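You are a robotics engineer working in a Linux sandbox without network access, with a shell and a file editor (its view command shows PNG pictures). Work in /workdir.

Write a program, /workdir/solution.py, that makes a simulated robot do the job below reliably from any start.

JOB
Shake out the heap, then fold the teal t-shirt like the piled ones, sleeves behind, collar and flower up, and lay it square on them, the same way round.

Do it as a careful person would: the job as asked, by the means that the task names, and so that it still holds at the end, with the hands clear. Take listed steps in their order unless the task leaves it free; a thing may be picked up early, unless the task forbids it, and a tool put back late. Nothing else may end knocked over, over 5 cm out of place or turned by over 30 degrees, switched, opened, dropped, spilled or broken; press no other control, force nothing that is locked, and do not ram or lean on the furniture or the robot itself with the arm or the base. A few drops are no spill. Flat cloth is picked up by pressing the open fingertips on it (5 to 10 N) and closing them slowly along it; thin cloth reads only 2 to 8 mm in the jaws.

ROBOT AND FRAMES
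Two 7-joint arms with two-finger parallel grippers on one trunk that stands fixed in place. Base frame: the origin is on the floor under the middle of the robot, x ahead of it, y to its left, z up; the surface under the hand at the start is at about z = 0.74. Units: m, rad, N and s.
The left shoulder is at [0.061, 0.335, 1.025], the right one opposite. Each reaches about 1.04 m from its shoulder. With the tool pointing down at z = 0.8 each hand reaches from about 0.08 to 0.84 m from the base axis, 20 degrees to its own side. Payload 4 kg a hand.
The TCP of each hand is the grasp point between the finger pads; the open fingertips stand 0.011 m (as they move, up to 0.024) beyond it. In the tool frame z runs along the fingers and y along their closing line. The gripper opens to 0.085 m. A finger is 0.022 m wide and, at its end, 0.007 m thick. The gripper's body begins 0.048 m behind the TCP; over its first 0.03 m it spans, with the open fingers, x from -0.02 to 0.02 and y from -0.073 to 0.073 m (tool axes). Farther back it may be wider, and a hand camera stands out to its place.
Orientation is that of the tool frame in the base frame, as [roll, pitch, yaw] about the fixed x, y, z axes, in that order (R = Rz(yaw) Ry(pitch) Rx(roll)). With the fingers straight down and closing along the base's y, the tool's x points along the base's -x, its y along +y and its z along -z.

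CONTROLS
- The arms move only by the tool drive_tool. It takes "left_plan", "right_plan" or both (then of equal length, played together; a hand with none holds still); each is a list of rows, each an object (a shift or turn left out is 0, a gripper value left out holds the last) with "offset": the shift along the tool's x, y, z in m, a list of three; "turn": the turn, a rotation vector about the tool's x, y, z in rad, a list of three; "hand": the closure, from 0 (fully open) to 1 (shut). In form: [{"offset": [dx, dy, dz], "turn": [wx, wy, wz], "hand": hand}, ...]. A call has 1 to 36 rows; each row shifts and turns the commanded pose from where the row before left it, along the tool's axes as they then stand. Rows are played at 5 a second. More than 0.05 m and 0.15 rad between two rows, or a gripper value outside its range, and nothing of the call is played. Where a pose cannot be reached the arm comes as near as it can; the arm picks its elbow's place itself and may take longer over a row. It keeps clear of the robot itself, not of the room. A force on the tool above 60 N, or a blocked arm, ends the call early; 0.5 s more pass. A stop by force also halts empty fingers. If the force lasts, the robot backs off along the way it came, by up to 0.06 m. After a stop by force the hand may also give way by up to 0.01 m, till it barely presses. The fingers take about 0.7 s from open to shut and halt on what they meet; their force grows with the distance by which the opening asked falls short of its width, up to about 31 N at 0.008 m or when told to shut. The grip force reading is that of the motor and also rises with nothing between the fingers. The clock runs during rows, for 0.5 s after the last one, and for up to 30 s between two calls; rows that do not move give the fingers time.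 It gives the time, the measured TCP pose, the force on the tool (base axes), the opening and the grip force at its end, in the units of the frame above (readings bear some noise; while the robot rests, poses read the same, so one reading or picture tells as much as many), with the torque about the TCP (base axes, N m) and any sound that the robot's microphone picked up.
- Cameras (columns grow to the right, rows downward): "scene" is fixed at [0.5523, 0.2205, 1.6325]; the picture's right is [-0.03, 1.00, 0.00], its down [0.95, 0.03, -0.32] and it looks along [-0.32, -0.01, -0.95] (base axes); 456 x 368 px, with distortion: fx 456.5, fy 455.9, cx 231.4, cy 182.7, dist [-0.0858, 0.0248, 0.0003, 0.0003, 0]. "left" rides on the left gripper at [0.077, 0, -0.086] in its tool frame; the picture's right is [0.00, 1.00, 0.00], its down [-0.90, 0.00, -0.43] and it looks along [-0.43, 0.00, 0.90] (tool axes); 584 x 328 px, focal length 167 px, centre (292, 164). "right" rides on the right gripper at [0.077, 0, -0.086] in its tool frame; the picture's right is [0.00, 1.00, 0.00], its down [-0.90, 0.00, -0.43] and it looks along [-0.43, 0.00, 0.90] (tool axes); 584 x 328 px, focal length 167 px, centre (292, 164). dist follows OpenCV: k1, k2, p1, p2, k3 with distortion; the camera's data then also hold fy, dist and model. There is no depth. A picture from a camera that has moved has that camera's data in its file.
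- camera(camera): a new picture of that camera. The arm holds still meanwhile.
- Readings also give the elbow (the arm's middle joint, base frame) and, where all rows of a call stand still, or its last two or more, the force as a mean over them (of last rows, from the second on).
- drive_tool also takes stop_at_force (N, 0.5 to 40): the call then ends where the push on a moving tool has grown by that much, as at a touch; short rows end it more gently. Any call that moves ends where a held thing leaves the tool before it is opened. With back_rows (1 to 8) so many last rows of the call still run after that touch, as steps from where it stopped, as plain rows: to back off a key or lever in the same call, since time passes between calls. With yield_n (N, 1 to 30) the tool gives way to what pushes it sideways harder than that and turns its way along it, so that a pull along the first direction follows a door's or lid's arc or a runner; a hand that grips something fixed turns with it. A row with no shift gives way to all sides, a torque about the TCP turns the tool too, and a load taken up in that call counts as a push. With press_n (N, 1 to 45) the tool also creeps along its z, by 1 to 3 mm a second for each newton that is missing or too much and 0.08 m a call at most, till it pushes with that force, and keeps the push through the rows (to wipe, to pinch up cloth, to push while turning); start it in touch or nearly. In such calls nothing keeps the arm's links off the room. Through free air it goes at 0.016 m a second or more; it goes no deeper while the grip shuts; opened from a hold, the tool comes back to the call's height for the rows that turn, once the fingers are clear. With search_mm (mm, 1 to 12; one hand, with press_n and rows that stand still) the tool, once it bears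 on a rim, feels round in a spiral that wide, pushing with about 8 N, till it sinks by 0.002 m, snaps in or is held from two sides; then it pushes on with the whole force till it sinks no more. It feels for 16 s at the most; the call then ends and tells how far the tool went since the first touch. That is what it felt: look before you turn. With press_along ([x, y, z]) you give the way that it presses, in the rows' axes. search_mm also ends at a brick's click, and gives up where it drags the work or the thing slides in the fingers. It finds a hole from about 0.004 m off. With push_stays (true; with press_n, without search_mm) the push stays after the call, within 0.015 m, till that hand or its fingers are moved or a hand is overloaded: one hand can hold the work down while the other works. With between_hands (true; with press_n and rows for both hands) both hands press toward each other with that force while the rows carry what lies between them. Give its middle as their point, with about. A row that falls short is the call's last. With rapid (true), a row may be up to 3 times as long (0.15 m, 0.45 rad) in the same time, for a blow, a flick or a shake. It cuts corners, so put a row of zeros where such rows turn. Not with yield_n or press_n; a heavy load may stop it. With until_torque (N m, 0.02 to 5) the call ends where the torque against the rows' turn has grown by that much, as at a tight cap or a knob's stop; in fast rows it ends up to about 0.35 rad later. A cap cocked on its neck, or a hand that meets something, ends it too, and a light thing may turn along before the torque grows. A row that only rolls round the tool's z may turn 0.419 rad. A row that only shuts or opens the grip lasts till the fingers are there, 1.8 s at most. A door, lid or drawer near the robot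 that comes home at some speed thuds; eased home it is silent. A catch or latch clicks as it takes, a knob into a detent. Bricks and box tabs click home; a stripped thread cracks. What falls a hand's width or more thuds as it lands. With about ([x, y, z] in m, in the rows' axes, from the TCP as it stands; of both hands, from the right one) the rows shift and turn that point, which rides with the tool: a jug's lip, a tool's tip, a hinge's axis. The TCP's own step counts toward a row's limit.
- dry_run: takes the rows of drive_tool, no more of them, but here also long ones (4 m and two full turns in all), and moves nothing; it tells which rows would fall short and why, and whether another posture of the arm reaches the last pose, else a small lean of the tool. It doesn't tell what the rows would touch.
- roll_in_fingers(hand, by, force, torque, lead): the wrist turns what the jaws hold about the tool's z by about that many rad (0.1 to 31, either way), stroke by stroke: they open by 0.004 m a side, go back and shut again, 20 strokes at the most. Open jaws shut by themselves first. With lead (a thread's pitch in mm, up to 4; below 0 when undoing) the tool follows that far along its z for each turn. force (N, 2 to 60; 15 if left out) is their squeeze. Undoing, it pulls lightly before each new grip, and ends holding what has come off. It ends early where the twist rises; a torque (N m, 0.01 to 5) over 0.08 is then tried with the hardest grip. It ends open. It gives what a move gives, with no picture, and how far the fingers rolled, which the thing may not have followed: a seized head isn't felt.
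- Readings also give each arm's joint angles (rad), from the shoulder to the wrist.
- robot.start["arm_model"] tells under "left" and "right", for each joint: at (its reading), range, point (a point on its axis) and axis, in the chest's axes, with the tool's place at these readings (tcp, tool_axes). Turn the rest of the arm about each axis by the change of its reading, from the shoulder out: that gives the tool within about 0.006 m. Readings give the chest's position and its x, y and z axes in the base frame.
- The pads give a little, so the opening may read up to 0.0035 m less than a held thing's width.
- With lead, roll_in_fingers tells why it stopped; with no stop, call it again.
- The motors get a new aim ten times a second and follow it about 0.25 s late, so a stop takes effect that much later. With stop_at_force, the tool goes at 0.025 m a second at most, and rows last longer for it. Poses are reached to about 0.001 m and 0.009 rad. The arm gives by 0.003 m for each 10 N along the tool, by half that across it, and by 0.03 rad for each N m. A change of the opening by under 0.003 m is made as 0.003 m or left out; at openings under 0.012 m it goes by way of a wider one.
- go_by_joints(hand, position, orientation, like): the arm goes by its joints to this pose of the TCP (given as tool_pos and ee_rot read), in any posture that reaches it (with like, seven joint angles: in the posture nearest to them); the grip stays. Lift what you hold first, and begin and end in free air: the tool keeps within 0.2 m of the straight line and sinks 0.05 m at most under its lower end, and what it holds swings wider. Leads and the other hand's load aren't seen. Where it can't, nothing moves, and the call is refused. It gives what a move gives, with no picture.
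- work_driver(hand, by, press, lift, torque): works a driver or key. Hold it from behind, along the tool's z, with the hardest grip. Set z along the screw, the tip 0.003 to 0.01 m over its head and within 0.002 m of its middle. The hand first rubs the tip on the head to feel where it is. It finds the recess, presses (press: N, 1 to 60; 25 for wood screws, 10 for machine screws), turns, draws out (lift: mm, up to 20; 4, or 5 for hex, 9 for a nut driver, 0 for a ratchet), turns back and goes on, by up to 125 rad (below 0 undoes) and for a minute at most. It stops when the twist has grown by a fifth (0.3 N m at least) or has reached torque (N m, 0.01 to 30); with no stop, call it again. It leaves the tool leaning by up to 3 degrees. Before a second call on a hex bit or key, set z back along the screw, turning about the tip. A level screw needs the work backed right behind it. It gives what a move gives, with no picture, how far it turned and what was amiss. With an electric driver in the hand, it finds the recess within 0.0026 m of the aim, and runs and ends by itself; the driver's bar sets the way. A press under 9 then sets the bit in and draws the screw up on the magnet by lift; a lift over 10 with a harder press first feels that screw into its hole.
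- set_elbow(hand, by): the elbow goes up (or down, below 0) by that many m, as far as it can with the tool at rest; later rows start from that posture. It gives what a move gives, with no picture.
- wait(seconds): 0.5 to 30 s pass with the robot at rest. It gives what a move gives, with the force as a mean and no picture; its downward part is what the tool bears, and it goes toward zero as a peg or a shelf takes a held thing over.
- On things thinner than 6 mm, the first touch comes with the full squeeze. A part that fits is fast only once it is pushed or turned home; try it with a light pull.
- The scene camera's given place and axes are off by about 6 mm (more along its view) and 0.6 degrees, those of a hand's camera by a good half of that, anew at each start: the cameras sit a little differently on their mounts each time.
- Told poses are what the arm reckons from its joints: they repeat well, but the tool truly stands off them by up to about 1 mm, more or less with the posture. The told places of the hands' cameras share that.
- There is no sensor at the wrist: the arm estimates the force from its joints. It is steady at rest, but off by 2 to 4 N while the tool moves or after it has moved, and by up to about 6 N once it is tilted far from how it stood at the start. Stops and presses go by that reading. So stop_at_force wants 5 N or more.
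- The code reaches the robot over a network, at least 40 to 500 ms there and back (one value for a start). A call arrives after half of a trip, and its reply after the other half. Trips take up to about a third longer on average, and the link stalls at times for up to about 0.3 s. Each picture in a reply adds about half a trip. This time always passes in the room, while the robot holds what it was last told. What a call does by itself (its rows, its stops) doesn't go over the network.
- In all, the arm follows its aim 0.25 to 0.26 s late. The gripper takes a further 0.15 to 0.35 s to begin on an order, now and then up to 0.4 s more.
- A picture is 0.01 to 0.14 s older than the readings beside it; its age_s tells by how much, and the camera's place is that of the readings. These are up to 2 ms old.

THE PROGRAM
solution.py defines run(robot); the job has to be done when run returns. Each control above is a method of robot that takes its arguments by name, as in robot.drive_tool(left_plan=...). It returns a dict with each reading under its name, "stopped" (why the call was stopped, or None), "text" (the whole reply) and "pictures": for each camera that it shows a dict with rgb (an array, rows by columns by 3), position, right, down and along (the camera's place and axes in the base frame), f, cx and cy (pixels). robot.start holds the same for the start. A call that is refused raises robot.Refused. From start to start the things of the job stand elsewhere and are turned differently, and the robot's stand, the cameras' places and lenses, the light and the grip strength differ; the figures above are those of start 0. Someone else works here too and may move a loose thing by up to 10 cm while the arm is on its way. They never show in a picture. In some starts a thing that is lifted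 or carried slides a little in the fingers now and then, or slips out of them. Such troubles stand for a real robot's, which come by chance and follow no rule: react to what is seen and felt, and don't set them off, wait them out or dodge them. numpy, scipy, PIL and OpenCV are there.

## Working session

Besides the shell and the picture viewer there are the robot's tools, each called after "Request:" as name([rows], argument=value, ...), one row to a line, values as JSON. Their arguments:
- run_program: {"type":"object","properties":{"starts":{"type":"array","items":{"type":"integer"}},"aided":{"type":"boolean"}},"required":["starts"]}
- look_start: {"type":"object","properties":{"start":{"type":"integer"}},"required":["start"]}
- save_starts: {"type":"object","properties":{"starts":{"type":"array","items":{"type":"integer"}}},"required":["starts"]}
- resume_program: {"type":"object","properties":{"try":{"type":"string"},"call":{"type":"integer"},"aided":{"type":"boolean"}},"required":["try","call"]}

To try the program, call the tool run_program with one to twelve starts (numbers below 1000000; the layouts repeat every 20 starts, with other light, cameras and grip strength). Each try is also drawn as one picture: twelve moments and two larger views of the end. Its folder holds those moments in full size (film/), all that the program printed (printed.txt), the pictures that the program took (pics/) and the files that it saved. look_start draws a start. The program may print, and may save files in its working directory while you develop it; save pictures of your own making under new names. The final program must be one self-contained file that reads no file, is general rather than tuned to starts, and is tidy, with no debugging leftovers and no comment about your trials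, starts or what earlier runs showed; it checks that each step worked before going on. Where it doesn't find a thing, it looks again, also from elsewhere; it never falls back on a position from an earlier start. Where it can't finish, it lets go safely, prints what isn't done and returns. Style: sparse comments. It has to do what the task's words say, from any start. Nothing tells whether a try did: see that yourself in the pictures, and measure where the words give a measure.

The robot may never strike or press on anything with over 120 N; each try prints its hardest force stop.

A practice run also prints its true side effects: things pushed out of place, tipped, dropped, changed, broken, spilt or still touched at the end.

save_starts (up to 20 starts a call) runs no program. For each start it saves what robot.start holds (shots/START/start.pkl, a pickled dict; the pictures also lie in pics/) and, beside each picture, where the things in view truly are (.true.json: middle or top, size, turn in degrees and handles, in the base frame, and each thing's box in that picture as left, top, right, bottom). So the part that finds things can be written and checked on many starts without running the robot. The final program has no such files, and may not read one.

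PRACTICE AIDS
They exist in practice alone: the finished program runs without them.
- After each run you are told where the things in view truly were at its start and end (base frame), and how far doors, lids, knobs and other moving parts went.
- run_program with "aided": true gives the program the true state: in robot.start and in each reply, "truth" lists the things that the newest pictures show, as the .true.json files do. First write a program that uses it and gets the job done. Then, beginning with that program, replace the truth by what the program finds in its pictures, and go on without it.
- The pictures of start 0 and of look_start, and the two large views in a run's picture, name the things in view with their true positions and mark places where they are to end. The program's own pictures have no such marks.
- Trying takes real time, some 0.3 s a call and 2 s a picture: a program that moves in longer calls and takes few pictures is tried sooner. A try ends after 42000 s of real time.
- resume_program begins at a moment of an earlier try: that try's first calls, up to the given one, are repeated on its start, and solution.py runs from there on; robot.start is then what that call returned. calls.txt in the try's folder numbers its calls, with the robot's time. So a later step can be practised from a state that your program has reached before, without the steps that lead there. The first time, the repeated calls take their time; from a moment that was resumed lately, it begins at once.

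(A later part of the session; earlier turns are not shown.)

View /tmp/a.png

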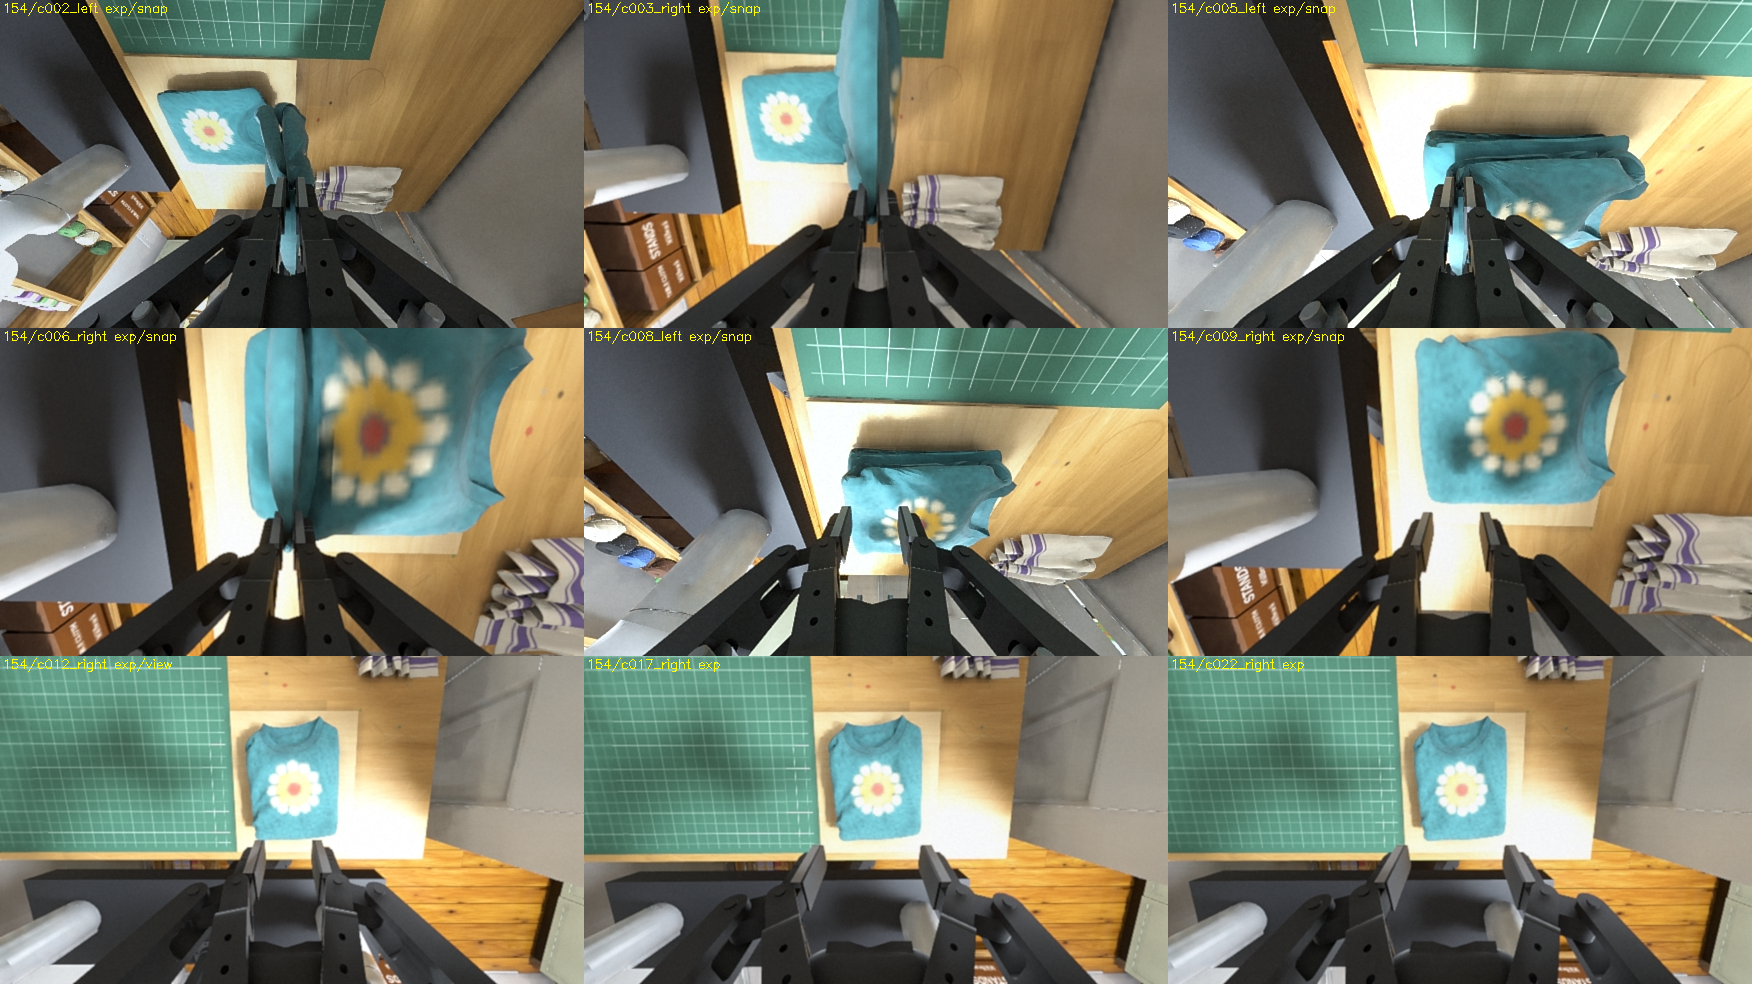

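```bash
cd /workdir; ls; ls dev; wc -l dev/*.py solution.py; cat dev/main.py
```

```text
__pycache__
dev
pics
runs
shots
solution.py
start0
base.py
build.py
chain.py
common.py
crease.py
dbg.py
ends.py
fin.py
fin3.py
final.py
heaps
hh.py
ikdata.pkl
kin.py
main.py
old
om.py
petal.py
sheet.py
sim.py
sl.sh
stages.py
stages2.py
sv.sh
tbody.py
tfin.py
tfin2.py
tlen.py
tlen2.py
tpile.py
tpile2.py
v0.py
v1.py
v2.py
v3.py
v4.py
v5.py
v6.py
v7.py
v_arm.py
x.py
x0.py
   193 dev/base.py
     8 dev/build.py
    36 dev/chain.py
    27 dev/common.py
    24 dev/crease.py
    79 dev/dbg.py
    45 dev/ends.py
    29 dev/fin.py
    24 dev/fin3.py
     3 dev/final.py
    10 dev/hh.py
    35 dev/kin.py
   992 dev/main.py
    20 dev/om.py
    19 dev/petal.py
    12 dev/sheet.py
   247 dev/sim.py
    29 dev/stages.py
    34 dev/stages2.py
    22 dev/tbody.py
    14 dev/tfin.py
    27 dev/tfin2.py
    24 dev/tlen.py
    17 dev/tlen2.py
    21 dev/tpile.py
    25 dev/tpile2.py
     1 dev/v0.py
     6 dev/v1.py
     3 dev/v2.py
     3 dev/v3.py
    10 dev/v4.py
     2 dev/v5.py
     1 dev/v6.py
     1 dev/v7.py
    48 dev/v_arm.py
    42 dev/x.py
    22 dev/x0.py
   979 solution.py
  3134 total
"""Shakes out a heaped t-shirt, folds it like the piled ones and lays it on the pile.

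The shirt is hung from one tip, then from pairs of corners, until its hem shows. By the hem it is
laid face down; sides and hem are folded onto its back, and it is turned over onto the pile.
"""
from collections import namedtuple

import cv2
import numpy as np
from scipy import ndimage
from scipy.spatial.transform import Rotation as Rot

TABLE = 0.74
HANDS = ("left", "right")
SIDE = {"left": 1, "right": -1}
SHOULDER = {hand: np.array([0.06, 0.333 * side, 1.025]) for hand, side in SIDE.items()}
UPPER_ARM, FOREARM, WRIST = 0.421, 0.314, 0.31
NEAREST, REACH = 0.25, 0.712
FINGERTIP = 0.0243  # beyond the TCP, with the jaws shut
FULL_OPENING = 0.0852
LEFT_LIMIT = 0.53  # keeps the hands off the wall
BODY_WIDTH, BODY_LENGTH = 0.32, 0.43
FLOWER_FOOT = 0.238  # from the hem
CELL = 0.002
MAP_CORNER = np.array([1.0, 0.68])
MAP_SHAPE = (400, 620)

Pose = namedtuple("Pose", "p facing lean")
Grip = namedtuple("Grip", "xy facing lean")

REST = {"left": Pose(np.array([0.465, 0.29, 1.165]), 0.0, np.array([-0.1, 0.0])),
        "right": Pose(np.array([0.43, -0.08, 1.04]), -0.05, np.array([-0.05, -0.05]))}
POSTURE = {"left": [0.15, 0.15, 0.05, 1.35, 0.0, 1.55], "right": [0.6, 0.35, 0.0, 1.5, 0.0, 1.15]}


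class Setback(Exception):
    """A step did not work; the shirt has to be looked at anew."""


# Geometry

def norm(v):
    return float(np.linalg.norm(v))


def unit(v):
    return np.asarray(v, float) / max(norm(v), 1e-9)


def heading(v):
    return float(np.arctan2(v[1], v[0]))


def toward(angle):
    return np.array([np.cos(angle), np.sin(angle)])


def wrap(angle, period=2 * np.pi):
    return (angle + period / 2) % period - period / 2


def above(xy, height):
    return np.array([xy[0], xy[1], TABLE + height])


class Frame:
    """Axes on the table: the first runs along `angle`, the second to its left."""

    def __init__(self, origin, angle):
        self.origin, self.angle = np.asarray(origin, float), angle
        self.along, self.across = toward(angle), toward(angle + np.pi / 2)

    def local(self, xy):
        return (xy - self.origin) @ self.along, (xy - self.origin) @ self.across

    def world(self, s, t):
        return self.origin + s * self.along + t * self.across


# Pictures

MAP_XY = (MAP_CORNER - CELL * np.moveaxis(np.indices(MAP_SHAPE), 0, -1)).astype(np.float32)


def to_cell(xy):
    return tuple(np.round((MAP_CORNER - xy) / CELL).astype(int))


def disc(radius):
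    size = 2 * int(radius / CELL) + 1
    return cv2.getStructuringElement(cv2.MORPH_ELLIPSE, (size, size))


def project(pic, points):
    d = np.asarray(points, np.float32) - np.asarray(pic["position"], np.float32)
    x, y, z = (d @ np.asarray(pic[k], np.float32) for k in ("right", "down", "along"))
    ahead = z > 1e-3
    x, y = x / np.maximum(z, 1e-3), y / np.maximum(z, 1e-3)
    if pic.get("dist") is not None:
        k1, k2, p1, p2, k3 = (float(k) for k in pic["dist"])
        r2 = np.minimum(x * x + y * y, 1.0)
        gain = 1 + r2 * (k1 + r2 * (k2 + r2 * k3))
        x, y = (x * gain + 2 * p1 * x * y + p2 * (r2 + 2 * x * x),
                y * gain + 2 * p2 * x * y + p1 * (r2 + 2 * y * y))
    u, v = pic["f"] * x + pic["cx"], pic.get("fy", pic["f"]) * y + pic["cy"]
    return np.where(ahead, u, -1e4).astype(np.float32), np.where(ahead, v, -1e4).astype(np.float32)


def to_map(pic, mask, height):
    """A mask of the picture as seen from straight above, if it lies at this height."""
    u, v = project(pic, np.dstack([MAP_XY, np.full(MAP_SHAPE, TABLE + height, np.float32)]))
    return cv2.remap(mask.astype(np.float32), u, v, cv2.INTER_LINEAR) > 0.5


def chroma(pic):
    light = np.log(cv2.GaussianBlur(pic["rgb"].astype(np.float32), (0, 0), 1.0) + 4)
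    return light[..., 2] - light[..., 1], light[..., 1] - light[..., 0]


def mat_colour(pic):
    """The green mat is the colour reference of each camera."""
    blue, green = chroma(pic)
    mat = (green > 0.22) & (pic["rgb"][..., 1] > 50)
    return float(np.percentile(blue[mat], 35)), float(np.median(green[mat]))


def teal(pic, mat):
    blue, green = chroma(pic)
    mask = ((blue - mat[0] > 0.09) & (green - mat[1] > -0.13)).astype(np.uint8)
    return cv2.morphologyEx(mask, cv2.MORPH_OPEN, np.ones((3, 3), np.uint8))


def white(pic, mat):
    blue, green = chroma(pic)
    mask = ((blue - mat[0] > 0.0) & (green - mat[1] < -0.22)).astype(np.uint8)
    return cv2.morphologyEx(mask, cv2.MORPH_OPEN, np.ones((2, 2), np.uint8), anchor=(0, 0))


def blobs(mask, least_area):
    mask = cv2.morphologyEx(mask.astype(np.uint8), cv2.MORPH_CLOSE, np.ones((3, 3), np.uint8))
    count, labels, stats, _ = cv2.connectedComponentsWithStats(mask)
    areas = stats[:, cv2.CC_STAT_AREA] * CELL ** 2
    return [labels == i for i in sorted(range(1, count), key=lambda i: -areas[i]) if areas[i] >= least_area]


class Patch:
    """A piece of teal cloth on the map."""

    def __init__(self, teal_cells, white_cells=None):
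        self.teal, self.white = teal_cells, white_cells
        self.mask = ndimage.binary_fill_holes(teal_cells)
        self.xy = MAP_XY[self.mask].astype(float)
        self.middle = self.xy.mean(0)

    def inward(self, tip):
        return unit(self.xy[np.linalg.norm(self.xy - tip, axis=1) < 0.05].mean(0) - tip)

    def extreme(self, score):
        return self.xy[score > score.max() - 0.003].mean(0)

    def tips(self):
        """What stands out of the bulk, the farthest first."""
        core = cv2.morphologyEx(self.mask.astype(np.uint8), cv2.MORPH_OPEN, disc(0.05))
        out = cv2.distanceTransform(1 - core, cv2.DIST_L2, 5)[self.mask] * CELL
        if not core.any():
            out = np.linalg.norm(self.xy - self.middle, axis=1)
        found = []
        while len(found) < 4 and out.max() >= 0:
            found.append(self.xy[out.argmax()])
            out[np.linalg.norm(self.xy - found[-1], axis=1) < 0.07] = -1
        return found


def flowered(cells):
    """Flat, squarish teal things with a whole flower on them, each with the flower's place."""
    found = []
    for blob in blobs(cells, 0.012):
        patch = Patch(blob)
        holes = blobs(patch.mask & ~patch.teal, 0.004)
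        size = cv2.minAreaRect(patch.xy.astype(np.float32))[1]
        if holes and 0.82 * size[0] * size[1] < len(patch.xy) * CELL ** 2 < 0.085:
            found.append((patch, MAP_XY[holes[0]].mean(0).astype(float)))
    return found


class Body(Frame):
    """Cloth with a square end, such as the hem; the first axis runs from that end up its middle."""

    def __init__(self, patch, angles):
        xy, area, depth = patch.xy[::3], 3 * CELL ** 2, 0.16

        def fit(angle):
            s, t = Frame((0, 0), angle).local(xy)
            hem = np.partition(s, 150)[150] - 150 * area / BODY_WIDTH
            zone = s < hem + depth
            low, high = np.percentile(t[zone], [5, 95])
            low, high = low - (high - low) / 18, high + (high - low) / 18
            inside = (zone & (s > hem) & (t > low) & (t < high)).sum()
            return inside / (zone.sum() + depth * (high - low) / area - inside), angle, hem, low, high

        coarse = max(fit(angle) for angle in angles)[1]
        self.match, angle, hem, low, high = max(fit(coarse + d) for d in np.radians(np.arange(-3, 3.1, 0.5)))
        self.patch, self.width = patch, high - low
        self.set_axes(Frame((0, 0), angle).world(hem, (low + high) / 2), angle)
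        if self.length > 0.15:
            last = min(0.22, self.length - 0.05) if self.width > 0.205 else self.length - 0.07
            slope, offset = (self.side_line(1, last) + self.side_line(-1, last)) / 2
            self.set_axes(self.world(0, offset), angle + slope)

    def set_axes(self, origin, angle):
        super().__init__(origin, angle)
        self.s, self.t = self.local(self.patch.xy)
        self.length = np.max(self.s, initial=0.0, where=np.abs(self.t) < 0.08)

    def side_at(self, s, side):
        return side * np.max(side * self.t, initial=0.0, where=np.abs(self.s - s) < 0.008)

    def side_line(self, side, last):
        stations = np.arange(0.04, last, 0.01)
        return np.polyfit(stations, [self.side_at(s, side) for s in stations], 1)

    def widths(self, last):
        return np.array([self.side_at(s, 1) - self.side_at(s, -1) for s in np.arange(0.03, last, 0.01)])

    def hem_at(self, t):
        return np.min(self.s, initial=0.1, where=np.abs(self.t - t) < 0.008)

    def corner(self, side):
        return self.patch.extreme(np.where(self.s < 0.12, side * self.t - self.s, -1.0))

    def shows_hem(self):
        return self.match > 0.945 and 0.9 < self.width / BODY_WIDTH < 1.07

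    def face_up(self, collar_on_top=False):
        """With the collar end flapped back on top, petals on that fold are those of a face-down shirt."""
        s, t = self.local(MAP_XY[self.patch.white])
        petals = s[(np.abs(t) < 0.07) & (s > 0.17) & (s < self.length + 0.004)]
        log("petals", len(petals), petals.min() if len(petals) else 0, petals.max() if len(petals) else 0, self.length, collar_on_top)
        if not collar_on_top or self.length > 0.38:
            return len(petals) > 100
        if (petals > self.length - 0.02).sum() < 8:
            return self.length < 0.34 or len(petals) > 8
        return self.length > 0.31 and petals.min() < FLOWER_FOOT + 0.015


class Pile(Frame):
    """The top shirt of the pile; its first axis points to the collar."""

    def __init__(self, patch, flower, height):
        body = Body(patch, heading(patch.middle - flower) + np.radians(np.arange(-36, 37, 3)))
        s, t = body.s, body.t
        super().__init__(body.world((s.min() + s.max()) / 2, (t.min() + t.max()) / 2), body.angle)
        self.length, self.width, self.height, self.flower = np.ptp(s) + 0.006, np.ptp(t) + 0.003, height, flower

    def corners(self, margin=0.0):
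        return np.array([self.world(i * (self.length / 2 + margin), j * (self.width / 2 + margin))
                         for i in (-1, 1) for j in (-1, 1)])

    def near(self, xy, margin):
        s, t = self.local(xy)
        return abs(s) < self.length / 2 + margin and abs(t) < self.width / 2 + margin

    def blank(self, pic, mask):
        u, v = project(pic, [above(xy, z) for xy in self.corners(0.019) for z in (0.0, self.height)])
        if u.min() > -5e3:
            cv2.fillConvexPoly(mask, cv2.convexHull(np.c_[u, v].astype(np.int32)), 0)
        return mask


# Arms

def lean_turn(lean):
    return Rot.from_rotvec([-lean[1], lean[0], 0.0])


def tool_axes(pose):
    """Fingers down, camera on the side `facing`, the wrist leaning by the vector `lean`."""
    return (lean_turn(pose.lean) * Rot.from_euler("z", pose.facing)).as_matrix() @ np.diag([1.0, -1.0, -1.0])


def azimuth(hand, xy):
    return heading(np.asarray(xy)[:2] - SHOULDER[hand][:2])


def tool_up(lean):
    return np.append(np.sin(norm(lean)) * unit(lean), np.cos(norm(lean)))


def stance(hand, p, lean):
    """The wrist's distance from the shoulder, and how far the tool bends down from the forearm."""
    way = p + WRIST * tool_up(lean) - SHOULDER[hand]
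    span = norm(way)
    cosine = (FOREARM ** 2 + span ** 2 - UPPER_ARM ** 2) / (2 * FOREARM * span)
    slope = np.arcsin(way[2] / span) - np.arccos(np.clip(cosine, -1, 1))
    return span, slope + np.pi / 2 + np.dot(lean, unit(way[:2]))


def too_far(hand, p, lean, reach=REACH, most_bend=1.95):
    span, bend = stance(hand, p, lean)
    return span > reach or bend > most_bend


def too_near(hand, p, lean):
    span, bend = stance(hand, p, lean)
    return span < NEAREST or bend < 0.12


def by_wall(p, lean):
    """Whether the wrist comes near the wall or, higher up, its peg rail."""
    wrist = p + WRIST * tool_up(lean)
    return wrist[1] > 0.45 + 1.2 * max(0.0, 1.17 - wrist[2])


def reachable(hand, pose, *limits):
    """The pose, leaning as little more as the arm needs to get there."""
    lean, nudge = np.asarray(pose.lean, float), 0.02 * toward(azimuth(hand, pose.p))
    while too_far(hand, pose.p, lean, *limits) and norm(lean - nudge) < 1.6:
        lean = lean - nudge
    while too_near(hand, pose.p, lean) and norm(lean + nudge) < 1.6:
        lean = lean + nudge
    while by_wall(pose.p, lean) and lean[1] > -0.8:
        lean = lean - (0.0, 0.01)
    return pose._replace(lean=lean)


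def easy_lean(hand, p):
    return reachable(hand, Pose(p, 0.0, np.zeros(2)), 0.69 if p[2] > TABLE + 0.15 else REACH, 1.8).lean


def easy_facing(hand, xy, angle):
    """Of the two equal ways to set the jaws, the one nearer the middle of the wrist's range."""
    return azimuth(hand, xy) + wrap(angle - azimuth(hand, xy), np.pi)


def plan_grip(hand, xy, facing, lean=(0.0, 0.0)):
    """The grip nearest the wished one that the arm reaches with both fingertips on the table."""
    if xy[1] > LEFT_LIMIT + 0.03:
        raise Setback("the cloth lies too near the wall")
    wished = float(np.dot(lean, toward(facing)))
    options = [(abs(tilt - wished) + abs(swing), facing + swing, tilt)
               for swing in np.arange(-15, 16) * 0.1 for tilt in wished + np.arange(-16, 17) * 0.05]
    for _, angle, tilt in sorted(options):
        if not any(test(hand, above(xy, FINGERTIP), tilt * toward(angle)) for test in (too_far, too_near)):
            return Grip(np.asarray(xy, float), angle, tilt * toward(angle))
    raise Setback(f"the {hand} hand cannot reach the cloth")


def line_angle(left, right):
    """Heading from the right hand to the left, which never points to the right."""
    return np.pi / 2 + wrap(heading(left - right) - np.pi / 2)


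def between(start, end, part, paired):
    if part == 0:
        return start
    poses = {hand: Pose(*(a + (b - a) * part for a, b in zip(start[hand], end[hand]))) for hand in start}
    if paired and len(poses) == 2:
        ends = [(line_angle(at["left"].p, at["right"].p), norm((at["left"].p - at["right"].p)[:2]))
< truncated lines 448-802 >
....middle, axis=1)), 0.0)
            return
        tips = tips or [self.patch.extreme(-self.patch.xy[:, 1])]
        trailed = [tip for tip in tips if self.held_edge and self.held_edge.local(tip)[0] > 0.08]
        tip = trailed[0] if trailed else tips[self.shakes % len(tips)]
        self.shakes += 1
        arms.move({"right": dict(p=np.array([0.40, -0.2, 1.04]))})
        grip = self.pinch({"left": self.tip_grip("left", tip)}, WIDE_JAWS)["left"]
        start, end = np.array([0.43, self.free_side() + 0.04]), np.array([0.69, 0.49])
        way = unit(end - start)
        shakes = [{"left": dict(p=above(start + (0.05, 0.08) + 0.065 * sign * way, 0.57), step=0.14)}
                  for sign in (1, -1, 1, -1)]
        self.carry({"left": dict(p=above(grip.xy, 0.25))},
                   {"left": dict(p=above(start + (0.05, 0.08), 0.57), facing=heading(way))}, *shakes,
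                   {"left": dict(p=above(start, 0.52))}, hands=["left"])
        self.carry({"left": dict(p=above(start + 0.25 * way, 0.24)), "right": dict(facing=heading(way))},
                   {"left": dict(p=above(end, 0.12), step=0.06),
                    "right": dict(p=above(start + 0.08 * way, 0.29), lean=-0.3 * way, opening=WIDE_JAWS)},
                   hands=["left"])
        pic, mask = self.look("right")
        found = blobs(to_map(pic, self.pile.blank(pic, mask), 0.006), 0.004)
        if not found:
            raise Setback("the shirt's far end was not found")
        self.patch = Patch(found[0])
        tip = self.patch.extreme(np.linalg.norm(self.patch.xy - end, axis=1) * (self.patch.xy @ way < end @ way))
        self.pinch({"right": self.tip_grip("right", tip)}, WIDE_JAWS)
        self.spread()

    def spread(self):
        """Stretches and shakes what both hands hold, and draws it out on the table toward the robot."""
        hold, middle = Hold(self.arms), self.arms.line()[0]
        hold.span -= 0.02
        spot = np.array([0.60, 0.19])
        self.carry(hold.at(middle, 0.2), hold.at(spot, 0.44, np.pi / 2))
        self.stretch(hold, spot, 0.44)
        y = min(self.free_side() + max(hold.span / 2 - 0.02, 0.2), LEFT_LIMIT - hold.span / 2)
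        aloft = min(y, 0.45 - hold.span / 2)
        flick = [hold.at(np.array([x, aloft]), z, step=0.12) for x, z in ((0.66, 0.47), (0.56, 0.44), (0.70, 0.42))]
        self.carry(*flick, hold.at(np.array([0.70, (aloft + y) / 2]), 0.34, step=0.06),
                   hold.at(np.array([0.42, y]), 0.07, step=0.06), hold.at(np.array([0.30, y]), 0.035, step=0.04))
        self.held_edge = Frame(self.arms.line()[0], 0.0)
        self.let_go(0.05)

    def next_corners(self):
        """Takes the corner that trailed farthest, and the end of the held edge opposite it."""
        patch, frame = self.patch, self.held_edge
        s, t = frame.local(patch.xy)
        deep = patch.extreme(np.where(s > 0.6 * s.max(), s + 0.3 * np.abs(t), 0.0))
        side = -np.sign(frame.local(deep)[1])
        end = patch.extreme(side * t - 0.3 * s)
        tips = (end, deep) if side > 0 else (deep, end)
        self.pinch({hand: self.tip_grip(hand, tip) for hand, tip in zip(HANDS, tips)}, WIDE_JAWS)
        self.spread()

    def lay_by_hem(self, body, face_up):
        """Hangs the shirt from its hem and lays it face down, the hem toward the pile."""
        spots = []
        for side in (1, -1):
            t = body.local(body.corner(side))[1] - side * 0.024
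            spots.append(body.world(body.hem_at(t) + INSET, t))
        first_is_left = abs(wrap(heading(spots[0] - spots[1]) - 1.1)) < np.pi / 2
        spots = dict(zip(HANDS, spots if first_is_left else spots[::-1]))
        left_far = first_is_left == face_up
        angle = 0.1 if left_far else np.pi
        log("hem", "face up" if face_up else "face down", "left far" if left_far else "left near")
        if abs(line_angle(spots["left"], spots["right"]) - angle) > 2.3:
            self.pinch(line_grips(spots, spots, np.pi / 2))
            self.spread()
            return
        hem = self.free_side() + 0.02 * face_up
        frame = Frame((0.53, hem if left_far else max(hem, 0.09)), np.pi / 2 + wrap(angle, np.pi))
        ends = {hand: frame.origin + side * 0.13 * toward(angle) for hand, side in SIDE.items()}
        self.pinch(line_grips(spots, ends, angle))
        hold, middle = Hold(self.arms), self.arms.line()[0]
        spot = np.array([0.53, 0.22])
        self.carry(hold.at(middle + 0.06 * body.along, 0.14),
                   hold.at(spot, 0.47, np.clip(np.pi / 2, hold.angle - 0.4, hold.angle + 0.4)))
        self.stretch(hold, spot, 0.47)
        run = min(0.47, (LEFT_LIMIT - 0.02 if left_far else 0.455) - frame.origin[1])
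        self.carry(hold.at(frame.world(run, 0), 0.44, angle, rows=11))
        legs = [hold.at(frame.world(s, 0), z, step=step)
                for s, z, step in ((run - 0.02, 0.38, 0.05), (0.07, 0.06, 0.06), (INSET, 0.031, 0.03))]
        for hand, way in legs[-1].items():
            way["lean"] = plan_grip(hand, way["p"][:2], way["facing"]).lean
        if not left_far:
            for leg, aside in zip(legs, (0.0, 0.25, 0.25)):
                leg["left"]["lean"] = np.array([-0.12, aside])
        self.carry(*legs)
        self.held_edge = frame
        if face_up:
            self.smooth_hem(-frame.along)
        self.let_go()

    def smooth_hem(self, way):
        """Opens the jaws and strokes out the lip that their pinch has left on the hem."""
        def low(distance, **more):
            leg = {}
            for hand, pose in self.arms.pose.items():
                x, y, z = np.abs(tool_axes(pose)[2])
                height = 0.023 * z + 0.023 * y + 0.011 * x + 0.004
                leg[hand] = dict(p=above(pose.p[:2] + distance * way, height), lean=pose.lean, **more)
            return leg

        self.arms.move(low(0.0), low(0.0, opening=0.036), low(0.05, step=0.017))

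    def lies_ready(self, body, lays):
        least = 0.955 if lays < 4 else 0.92
        log("ready?", body.length, body.widths(0.22).min(), np.ptp(body.widths(0.22)))
        return (body.length > least * BODY_LENGTH and body.widths(0.22).min() > (least - 0.02) * BODY_WIDTH
                and abs(wrap(body.angle - np.pi / 2)) < 0.3 and 0.45 < body.world(0.2, 0)[0] < 0.57
                and body.origin[1] > self.free_side() - 0.05)

    def flatten(self):
        """Lays the shirt out time and again, until it lies flat and face down with its hem toward the pile."""
        pairs_left = lays = 0
        while self.arms.state["time_s"] < PATIENCE:
            body = Body(self.survey(), np.radians(np.arange(0, 360, 3)))
            log("body", body.match, body.width, body.length, np.degrees(body.angle), body.origin)
            if self.shakes and body.shows_hem() and lays < 7:
                face_up = body.face_up(self.held_edge is not None and self.held_edge.local(body.origin)[0] > 0.15)
                if not face_up and self.lies_ready(body, lays):
                    return body
                lays += 1
                self.lay_by_hem(body, face_up)
            elif pairs_left and not lays:
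                pairs_left -= 1
                self.next_corners()
            else:
                pairs_left, lays = 2, 0
                self.shake_out()
        raise Setback("the shirt could not be laid flat")

    # Folding

    def fold_over(self, grips, shifts, roll):
        """Carries each grip by its shift in a flat arc, tipping the wrist the same way."""
        start = {hand: self.arms.pose[hand] for hand in grips}
        legs = []
        for angle in np.linspace(0, np.pi, 9)[1:]:
            part = (1 - np.cos(angle)) / 2
            legs.append({hand: dict(p=above(pose.p[:2] + part * shifts[hand], FINGERTIP + 0.018 * angle / np.pi
                                            + 0.33 * norm(shifts[hand]) * np.sin(angle)),
                                    lean=pose.lean + roll * unit(shifts[hand]) * angle / np.pi, step=0.04)
                         for hand, pose in start.items()})
        self.carry(*legs, turn=0.14, paired=False)
        self.let_go(0.03)

    def fold_side(self, body, side, line, short):
        """Folds sleeve and side over a line, given as slope and offset beside the body's axis."""
        sleeve = body.local(body.patch.extreme(np.where(body.s > 0.2, side * body.t + 0.2 * body.s, -1.0)))
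        hem = body.hem_at(body.side_at(0.04, side) - side * 0.025) + 0.022
        places = {"left": (sleeve[0], sleeve[1] - side * 0.026), "right": (hem, body.side_at(hem, side) - side * INSET)}
        grips, shifts, normal = {}, {}, body.across - line[0] * body.along
        for hand, (s, t) in places.items():
            xy = body.world(s, t)
            grips[hand] = plan_grip(hand, xy, easy_facing(hand, xy, body.angle))
            shifts[hand] = (2 * (np.polyval(line, s) - t) + side * short[hand]) * normal
        log("side", side, places, shifts)
        self.fold_over(self.pinch(grips), shifts, 0.7)

    def end_grips(self, body, end_spots, end_angle):
        """Grips across the square end of a face-down strip, the left hand on the far side."""
        offset = max(body.width / 2 - 0.022, 0.063)
        spots = {hand: body.world(body.hem_at(-side * offset) + INSET, -side * offset) for hand, side in SIDE.items()}
        return line_grips(spots, end_spots or spots, end_angle, 0.22)

    def folded(self, body):
        body = Body(self.survey(0.012), body.angle + np.radians(np.arange(-9, 10, 3)))
        if body.length < 0.15:
            raise Setback("the folded shirt has lost its shape")
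        log("folded", body.match, body.width, body.length, np.degrees(body.angle), body.origin, body.widths(body.length - 0.02)[::3])
        return body

    def fold(self, body):
        """The strip narrows toward the hem, so that the hem's corners end well inside the packet."""
        pile = self.pile
        strip = np.array([0.08, pile.width - 0.031])
        self.fold_side(body, -1, -strip / 2, SHORT_FIRST)
        whole, body = body, self.folded(body)
        self.expect(abs(2 * body.width - whole.width - np.polyval(strip, 0.08)) < 0.04,
                    "the first side is folded badly")
        self.fold_side(body, 1, body.side_line(-1, body.length - 0.07) + strip, SHORT_SECOND)
        body = self.folded(body)
        widths = body.widths(body.length - 0.06) - pile.width
        self.expect(-0.05 < widths.min() and -0.018 < widths.max() < 0.02 and widths[0] < widths.max() - 0.01,
                    "the sides are folded badly")
        shift = (2 * (body.length - pile.length - INSET) - SHORT_HEM) * body.along
        self.fold_over(self.pinch(self.end_grips(body, None, body.angle - np.pi / 2), layers=2),
                       {hand: shift for hand in HANDS}, 0.0)
        packet = self.folded(body)
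        self.expect(abs(packet.length + 0.012 - pile.length) < 0.018 and np.ptp(packet.t) < pile.width + 0.025,
                    "the hem is folded badly")
        return packet

    def place(self, packet):
        """Hangs the packet from its fold and lays it on the pile, turning it over, the collar first."""
        if not self.measure_pile(self.pile.origin, self.pile.height):
            self.find_pile()
        self.rest()
        pile = self.pile
        angle = pile.angle + np.pi / 2
        ends = {hand: pile.world(0, side * 0.07) for hand, side in SIDE.items()}
        self.pinch(self.end_grips(packet, ends, angle), layers=4)
        hold, middle = Hold(self.arms, 0.22), self.arms.line()[0]
        top = pile.height + packet.length + 0.05
        over, start = middle + 0.45 * packet.length * packet.along, pile.world(pile.length / 2 + 0.045, 0)
        self.over_pile = True
        self.carry(hold.at(middle + 0.03 * packet.along, 0.08, step=0.03), hold.at(over, top, step=0.045),
                   hold.at(start, top, angle, step=0.045), turn=0.14)
        end = 0.031 - packet.length / 2
        self.carry(hold.at(pile.world(pile.length / 2 + 0.028, -0.004), top - 0.05, step=0.03),
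                   hold.at(pile.world(end + 0.04, -0.004), pile.height + 0.081, step=0.04),
                   hold.at(pile.world(end, -0.004), pile.height + 0.063, step=0.02))
        self.let_go()
        self.arms.move({"left": dict(p=self.arms.pose["left"].p + (0, 0.08, 0.1)),
                        "right": dict(p=self.arms.pose["right"].p + (0, -0.05, 0.1))},
                       {"left": dict(p=REST["left"].p, lean=REST["left"].lean)})

    def check_pile(self):
        pile = self.pile
        top = self.look_over(pile.origin, pile.height + 0.022)
        if top is None:
            raise Setback("the shirt does not lie flower up on the pile")
        s, t = pile.local(top[1].xy)
        beyond = max(np.abs(s).max() - pile.length / 2, np.abs(t).max() - pile.width / 2)
        excess = max(np.ptp(s) - pile.length, np.ptp(t) - pile.width)
        _, size, degrees = cv2.minAreaRect(top[1].xy.astype(np.float32))
        squareness, turn = len(s) * CELL ** 2 / np.prod(size), wrap(np.radians(degrees) - pile.angle, np.pi / 2)
        along, aside = np.subtract(pile.local(top[2]), pile.local(pile.flower))
        log("placed", s.min(), s.max(), t.min(), t.max(), "beyond", beyond, "excess", excess, along, aside, "fill", squareness, "turn", turn)
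        self.expect(beyond < 0.025 and excess < 0.025 and squareness > 0.85 and abs(turn) < 0.14
                    and -0.018 < along < 0.04 and abs(aside) < 0.025, "the shirt lies askew on the pile")

    def take_back(self):
        """Unless the shirt lies on the mat, it has stayed on the pile."""
        try:
            on_mat = len(self.survey().xy) * CELL ** 2 > 0.02
        except Setback:
            on_mat = False
        if not on_mat:
            self.fetch(self.pile.origin, self.pile.height)
        self.over_pile = False

    def attempt(self):
        if self.pile is None:
            self.get_ready()
            self.find_pile()
        if self.over_pile:
            self.take_back()
        self.place(self.fold(self.flatten()))
        self.check_pile()

    def run(self):
        """Gives None when the job is done, else what went wrong last."""
        trouble = None
        for _ in range(12):
            if self.arms.state["time_s"] > PATIENCE:
                break
            try:
                if trouble:
                    self.put_down()
                self.attempt()
                trouble = None
                break
            except Setback as setback:
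                trouble = setback
                log("setback", setback)
        try:
            if trouble:
                self.put_down()
            self.rest()
        except Setback as setback:
            trouble = trouble or setback
        return trouble or self.flaw


def run(robot):
    trouble = Job(robot).run()
    if trouble:
        print("Not done: the shirt does not lie neatly folded on the pile;", trouble)
```

```bash
cd /workdir; cat dev/final.py; cat dev/build.py; cat dev/x0.py; cat dev/x.py
```

```text
import re,sys
src=''.join(l for l in open('/workdir/dev/main.py') if not re.match(r'\s*log\(',l))
open(sys.argv[1] if len(sys.argv)>1 else '/workdir/solution.py','w').write(src)
import sys, pickle, glob, numpy as np
# build.py variants.py out
starts={}
for f in glob.glob('/workdir/shots/*/start.pkl'):
    s=pickle.load(open(f,'rb')); starts[tuple(np.round(s['left_tool_pos']+s['right_tool_pos'],3).tolist())]=int(f.split('/')[-2])
src=open('/workdir/dev/main.py').read()+open('/workdir/dev/dbg.py').read()+f"STARTS = {starts}\n"+open(sys.argv[1]).read()
open(sys.argv[2] if len(sys.argv)>2 else '/workdir/solution.py','w').write(src)
print(len(starts),'starts known')
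def setup(job):
    pile = Pile.__new__(Pile); Frame.__init__(pile, (0.397, -0.217), np.radians(1.701))
    pile.length, pile.width, pile.height, pile.flower = 0.214, 0.181, 0.047, pile.world(-0.027, 0.002)
    packet = Frame((0.54, 0.244), np.radians(86.693)); packet.length = 0.202
    job.pile = pile
    return pile, packet
def view(job):
    arms = job.arms
    arms.move({"left": dict(p=arms.pose["left"].p + (0, 0.08, 0.1)), "right": dict(p=arms.pose["right"].p + (0, -0.05, 0.1))},
              {"left": dict(p=np.array([0.45, 0.1, 1.05]))})
    arms.move({"right": dict(p=above(job.pile.origin - (0.07, 0.0), 0.30), facing=0.0, lean=(-0.3, 0.0))})
    job.robot.camera(camera="right")
def lift(job, pile, packet):
    angle = pile.angle + np.pi / 2
    hold, middle = Hold(job.arms, 0.22), job.arms.line()[0]
    top = pile.height + packet.length + 0.05
    over, start = middle + 0.45 * packet.length * packet.along, pile.world(pile.length / 2 + 0.045, 0)
    job.carry(hold.at(middle + 0.03 * packet.along, 0.08, step=0.03), hold.at(over, top, step=0.045),
              hold.at(start, top, angle, step=0.045), turn=0.14)
    return hold, top
def snap(job):
    for cam in HANDS: job.robot.camera(camera=cam)
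def setup(job):
    pile = Pile.__new__(Pile); Frame.__init__(pile, (0.397, -0.217), np.radians(1.701))
    pile.length, pile.width, pile.height, pile.flower = 0.214, 0.181, 0.047, pile.world(-0.027, 0.002)
    packet = Frame((0.54, 0.244), np.radians(86.693)); packet.length = 0.202
    job.pile = pile
    return pile, packet
def view(job):
    arms = job.arms
    arms.move({"left": dict(p=arms.pose["left"].p + (0, 0.08, 0.1)), "right": dict(p=arms.pose["right"].p + (0, -0.05, 0.1))},
              {"left": dict(p=np.array([0.45, 0.1, 1.05]))})
    arms.move({"right": dict(p=above(job.pile.origin - (0.07, 0.0), 0.30), facing=0.0, lean=(-0.3, 0.0))})
    job.robot.camera(camera="right")
def lift(job, pile, packet):
    angle = pile.angle + np.pi / 2
    hold, middle = Hold(job.arms, 0.22), job.arms.line()[0]
    top = pile.height + packet.length + 0.05
    over, start = middle + 0.45 * packet.length * packet.along, pile.world(pile.length / 2 + 0.045, 0)
    job.carry(hold.at(middle + 0.03 * packet.along, 0.08, step=0.03), hold.at(over, top, step=0.045),
              hold.at(start, top, angle, step=0.045), turn=0.14)
    return hold, top
def snap(job):
    for cam in HANDS: job.robot.camera(camera=cam)
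def exp(job):
    pile, packet = setup(job); arms = job.arms
    hold, top = lift(job, pile, packet)
    snap(job)
    end = 0.031 - packet.length / 2
    job.carry(hold.at(pile.world(pile.length / 2 + 0.028, -0.004), top - 0.05, step=0.03),
              hold.at(pile.world(end + 0.04, -0.004), pile.height + 0.081, step=0.04),
              hold.at(pile.world(end, -0.004), pile.height + 0.063, step=0.02))
    snap(job)
    job.let_go()
    snap(job)
    view(job)
    for s, t in ((0.03, 0.0), (-0.03, 0.0)):
        xy = pile.world(s, t)
        arms.move({"right": dict(p=above(xy, 0.14), facing=0.0, lean=(0.0, 0.0), opening=0.07)})
        arms.move({"right": dict(p=above(xy, 0.07), lean=(0.0, 0.0), step=0.02)}, stop_at_force=6)
        arms.move({"right": dict(p=above(xy, 0.16), lean=(0.0, 0.0))})
        arms.move({"right": dict(p=above(job.pile.origin - (0.07, 0.0), 0.30), facing=0.0, lean=(-0.3, 0.0))})
        job.robot.camera(camera="right")
VARIANTS = {"all": dict(real=9000, blind=True, main=exp)}
```

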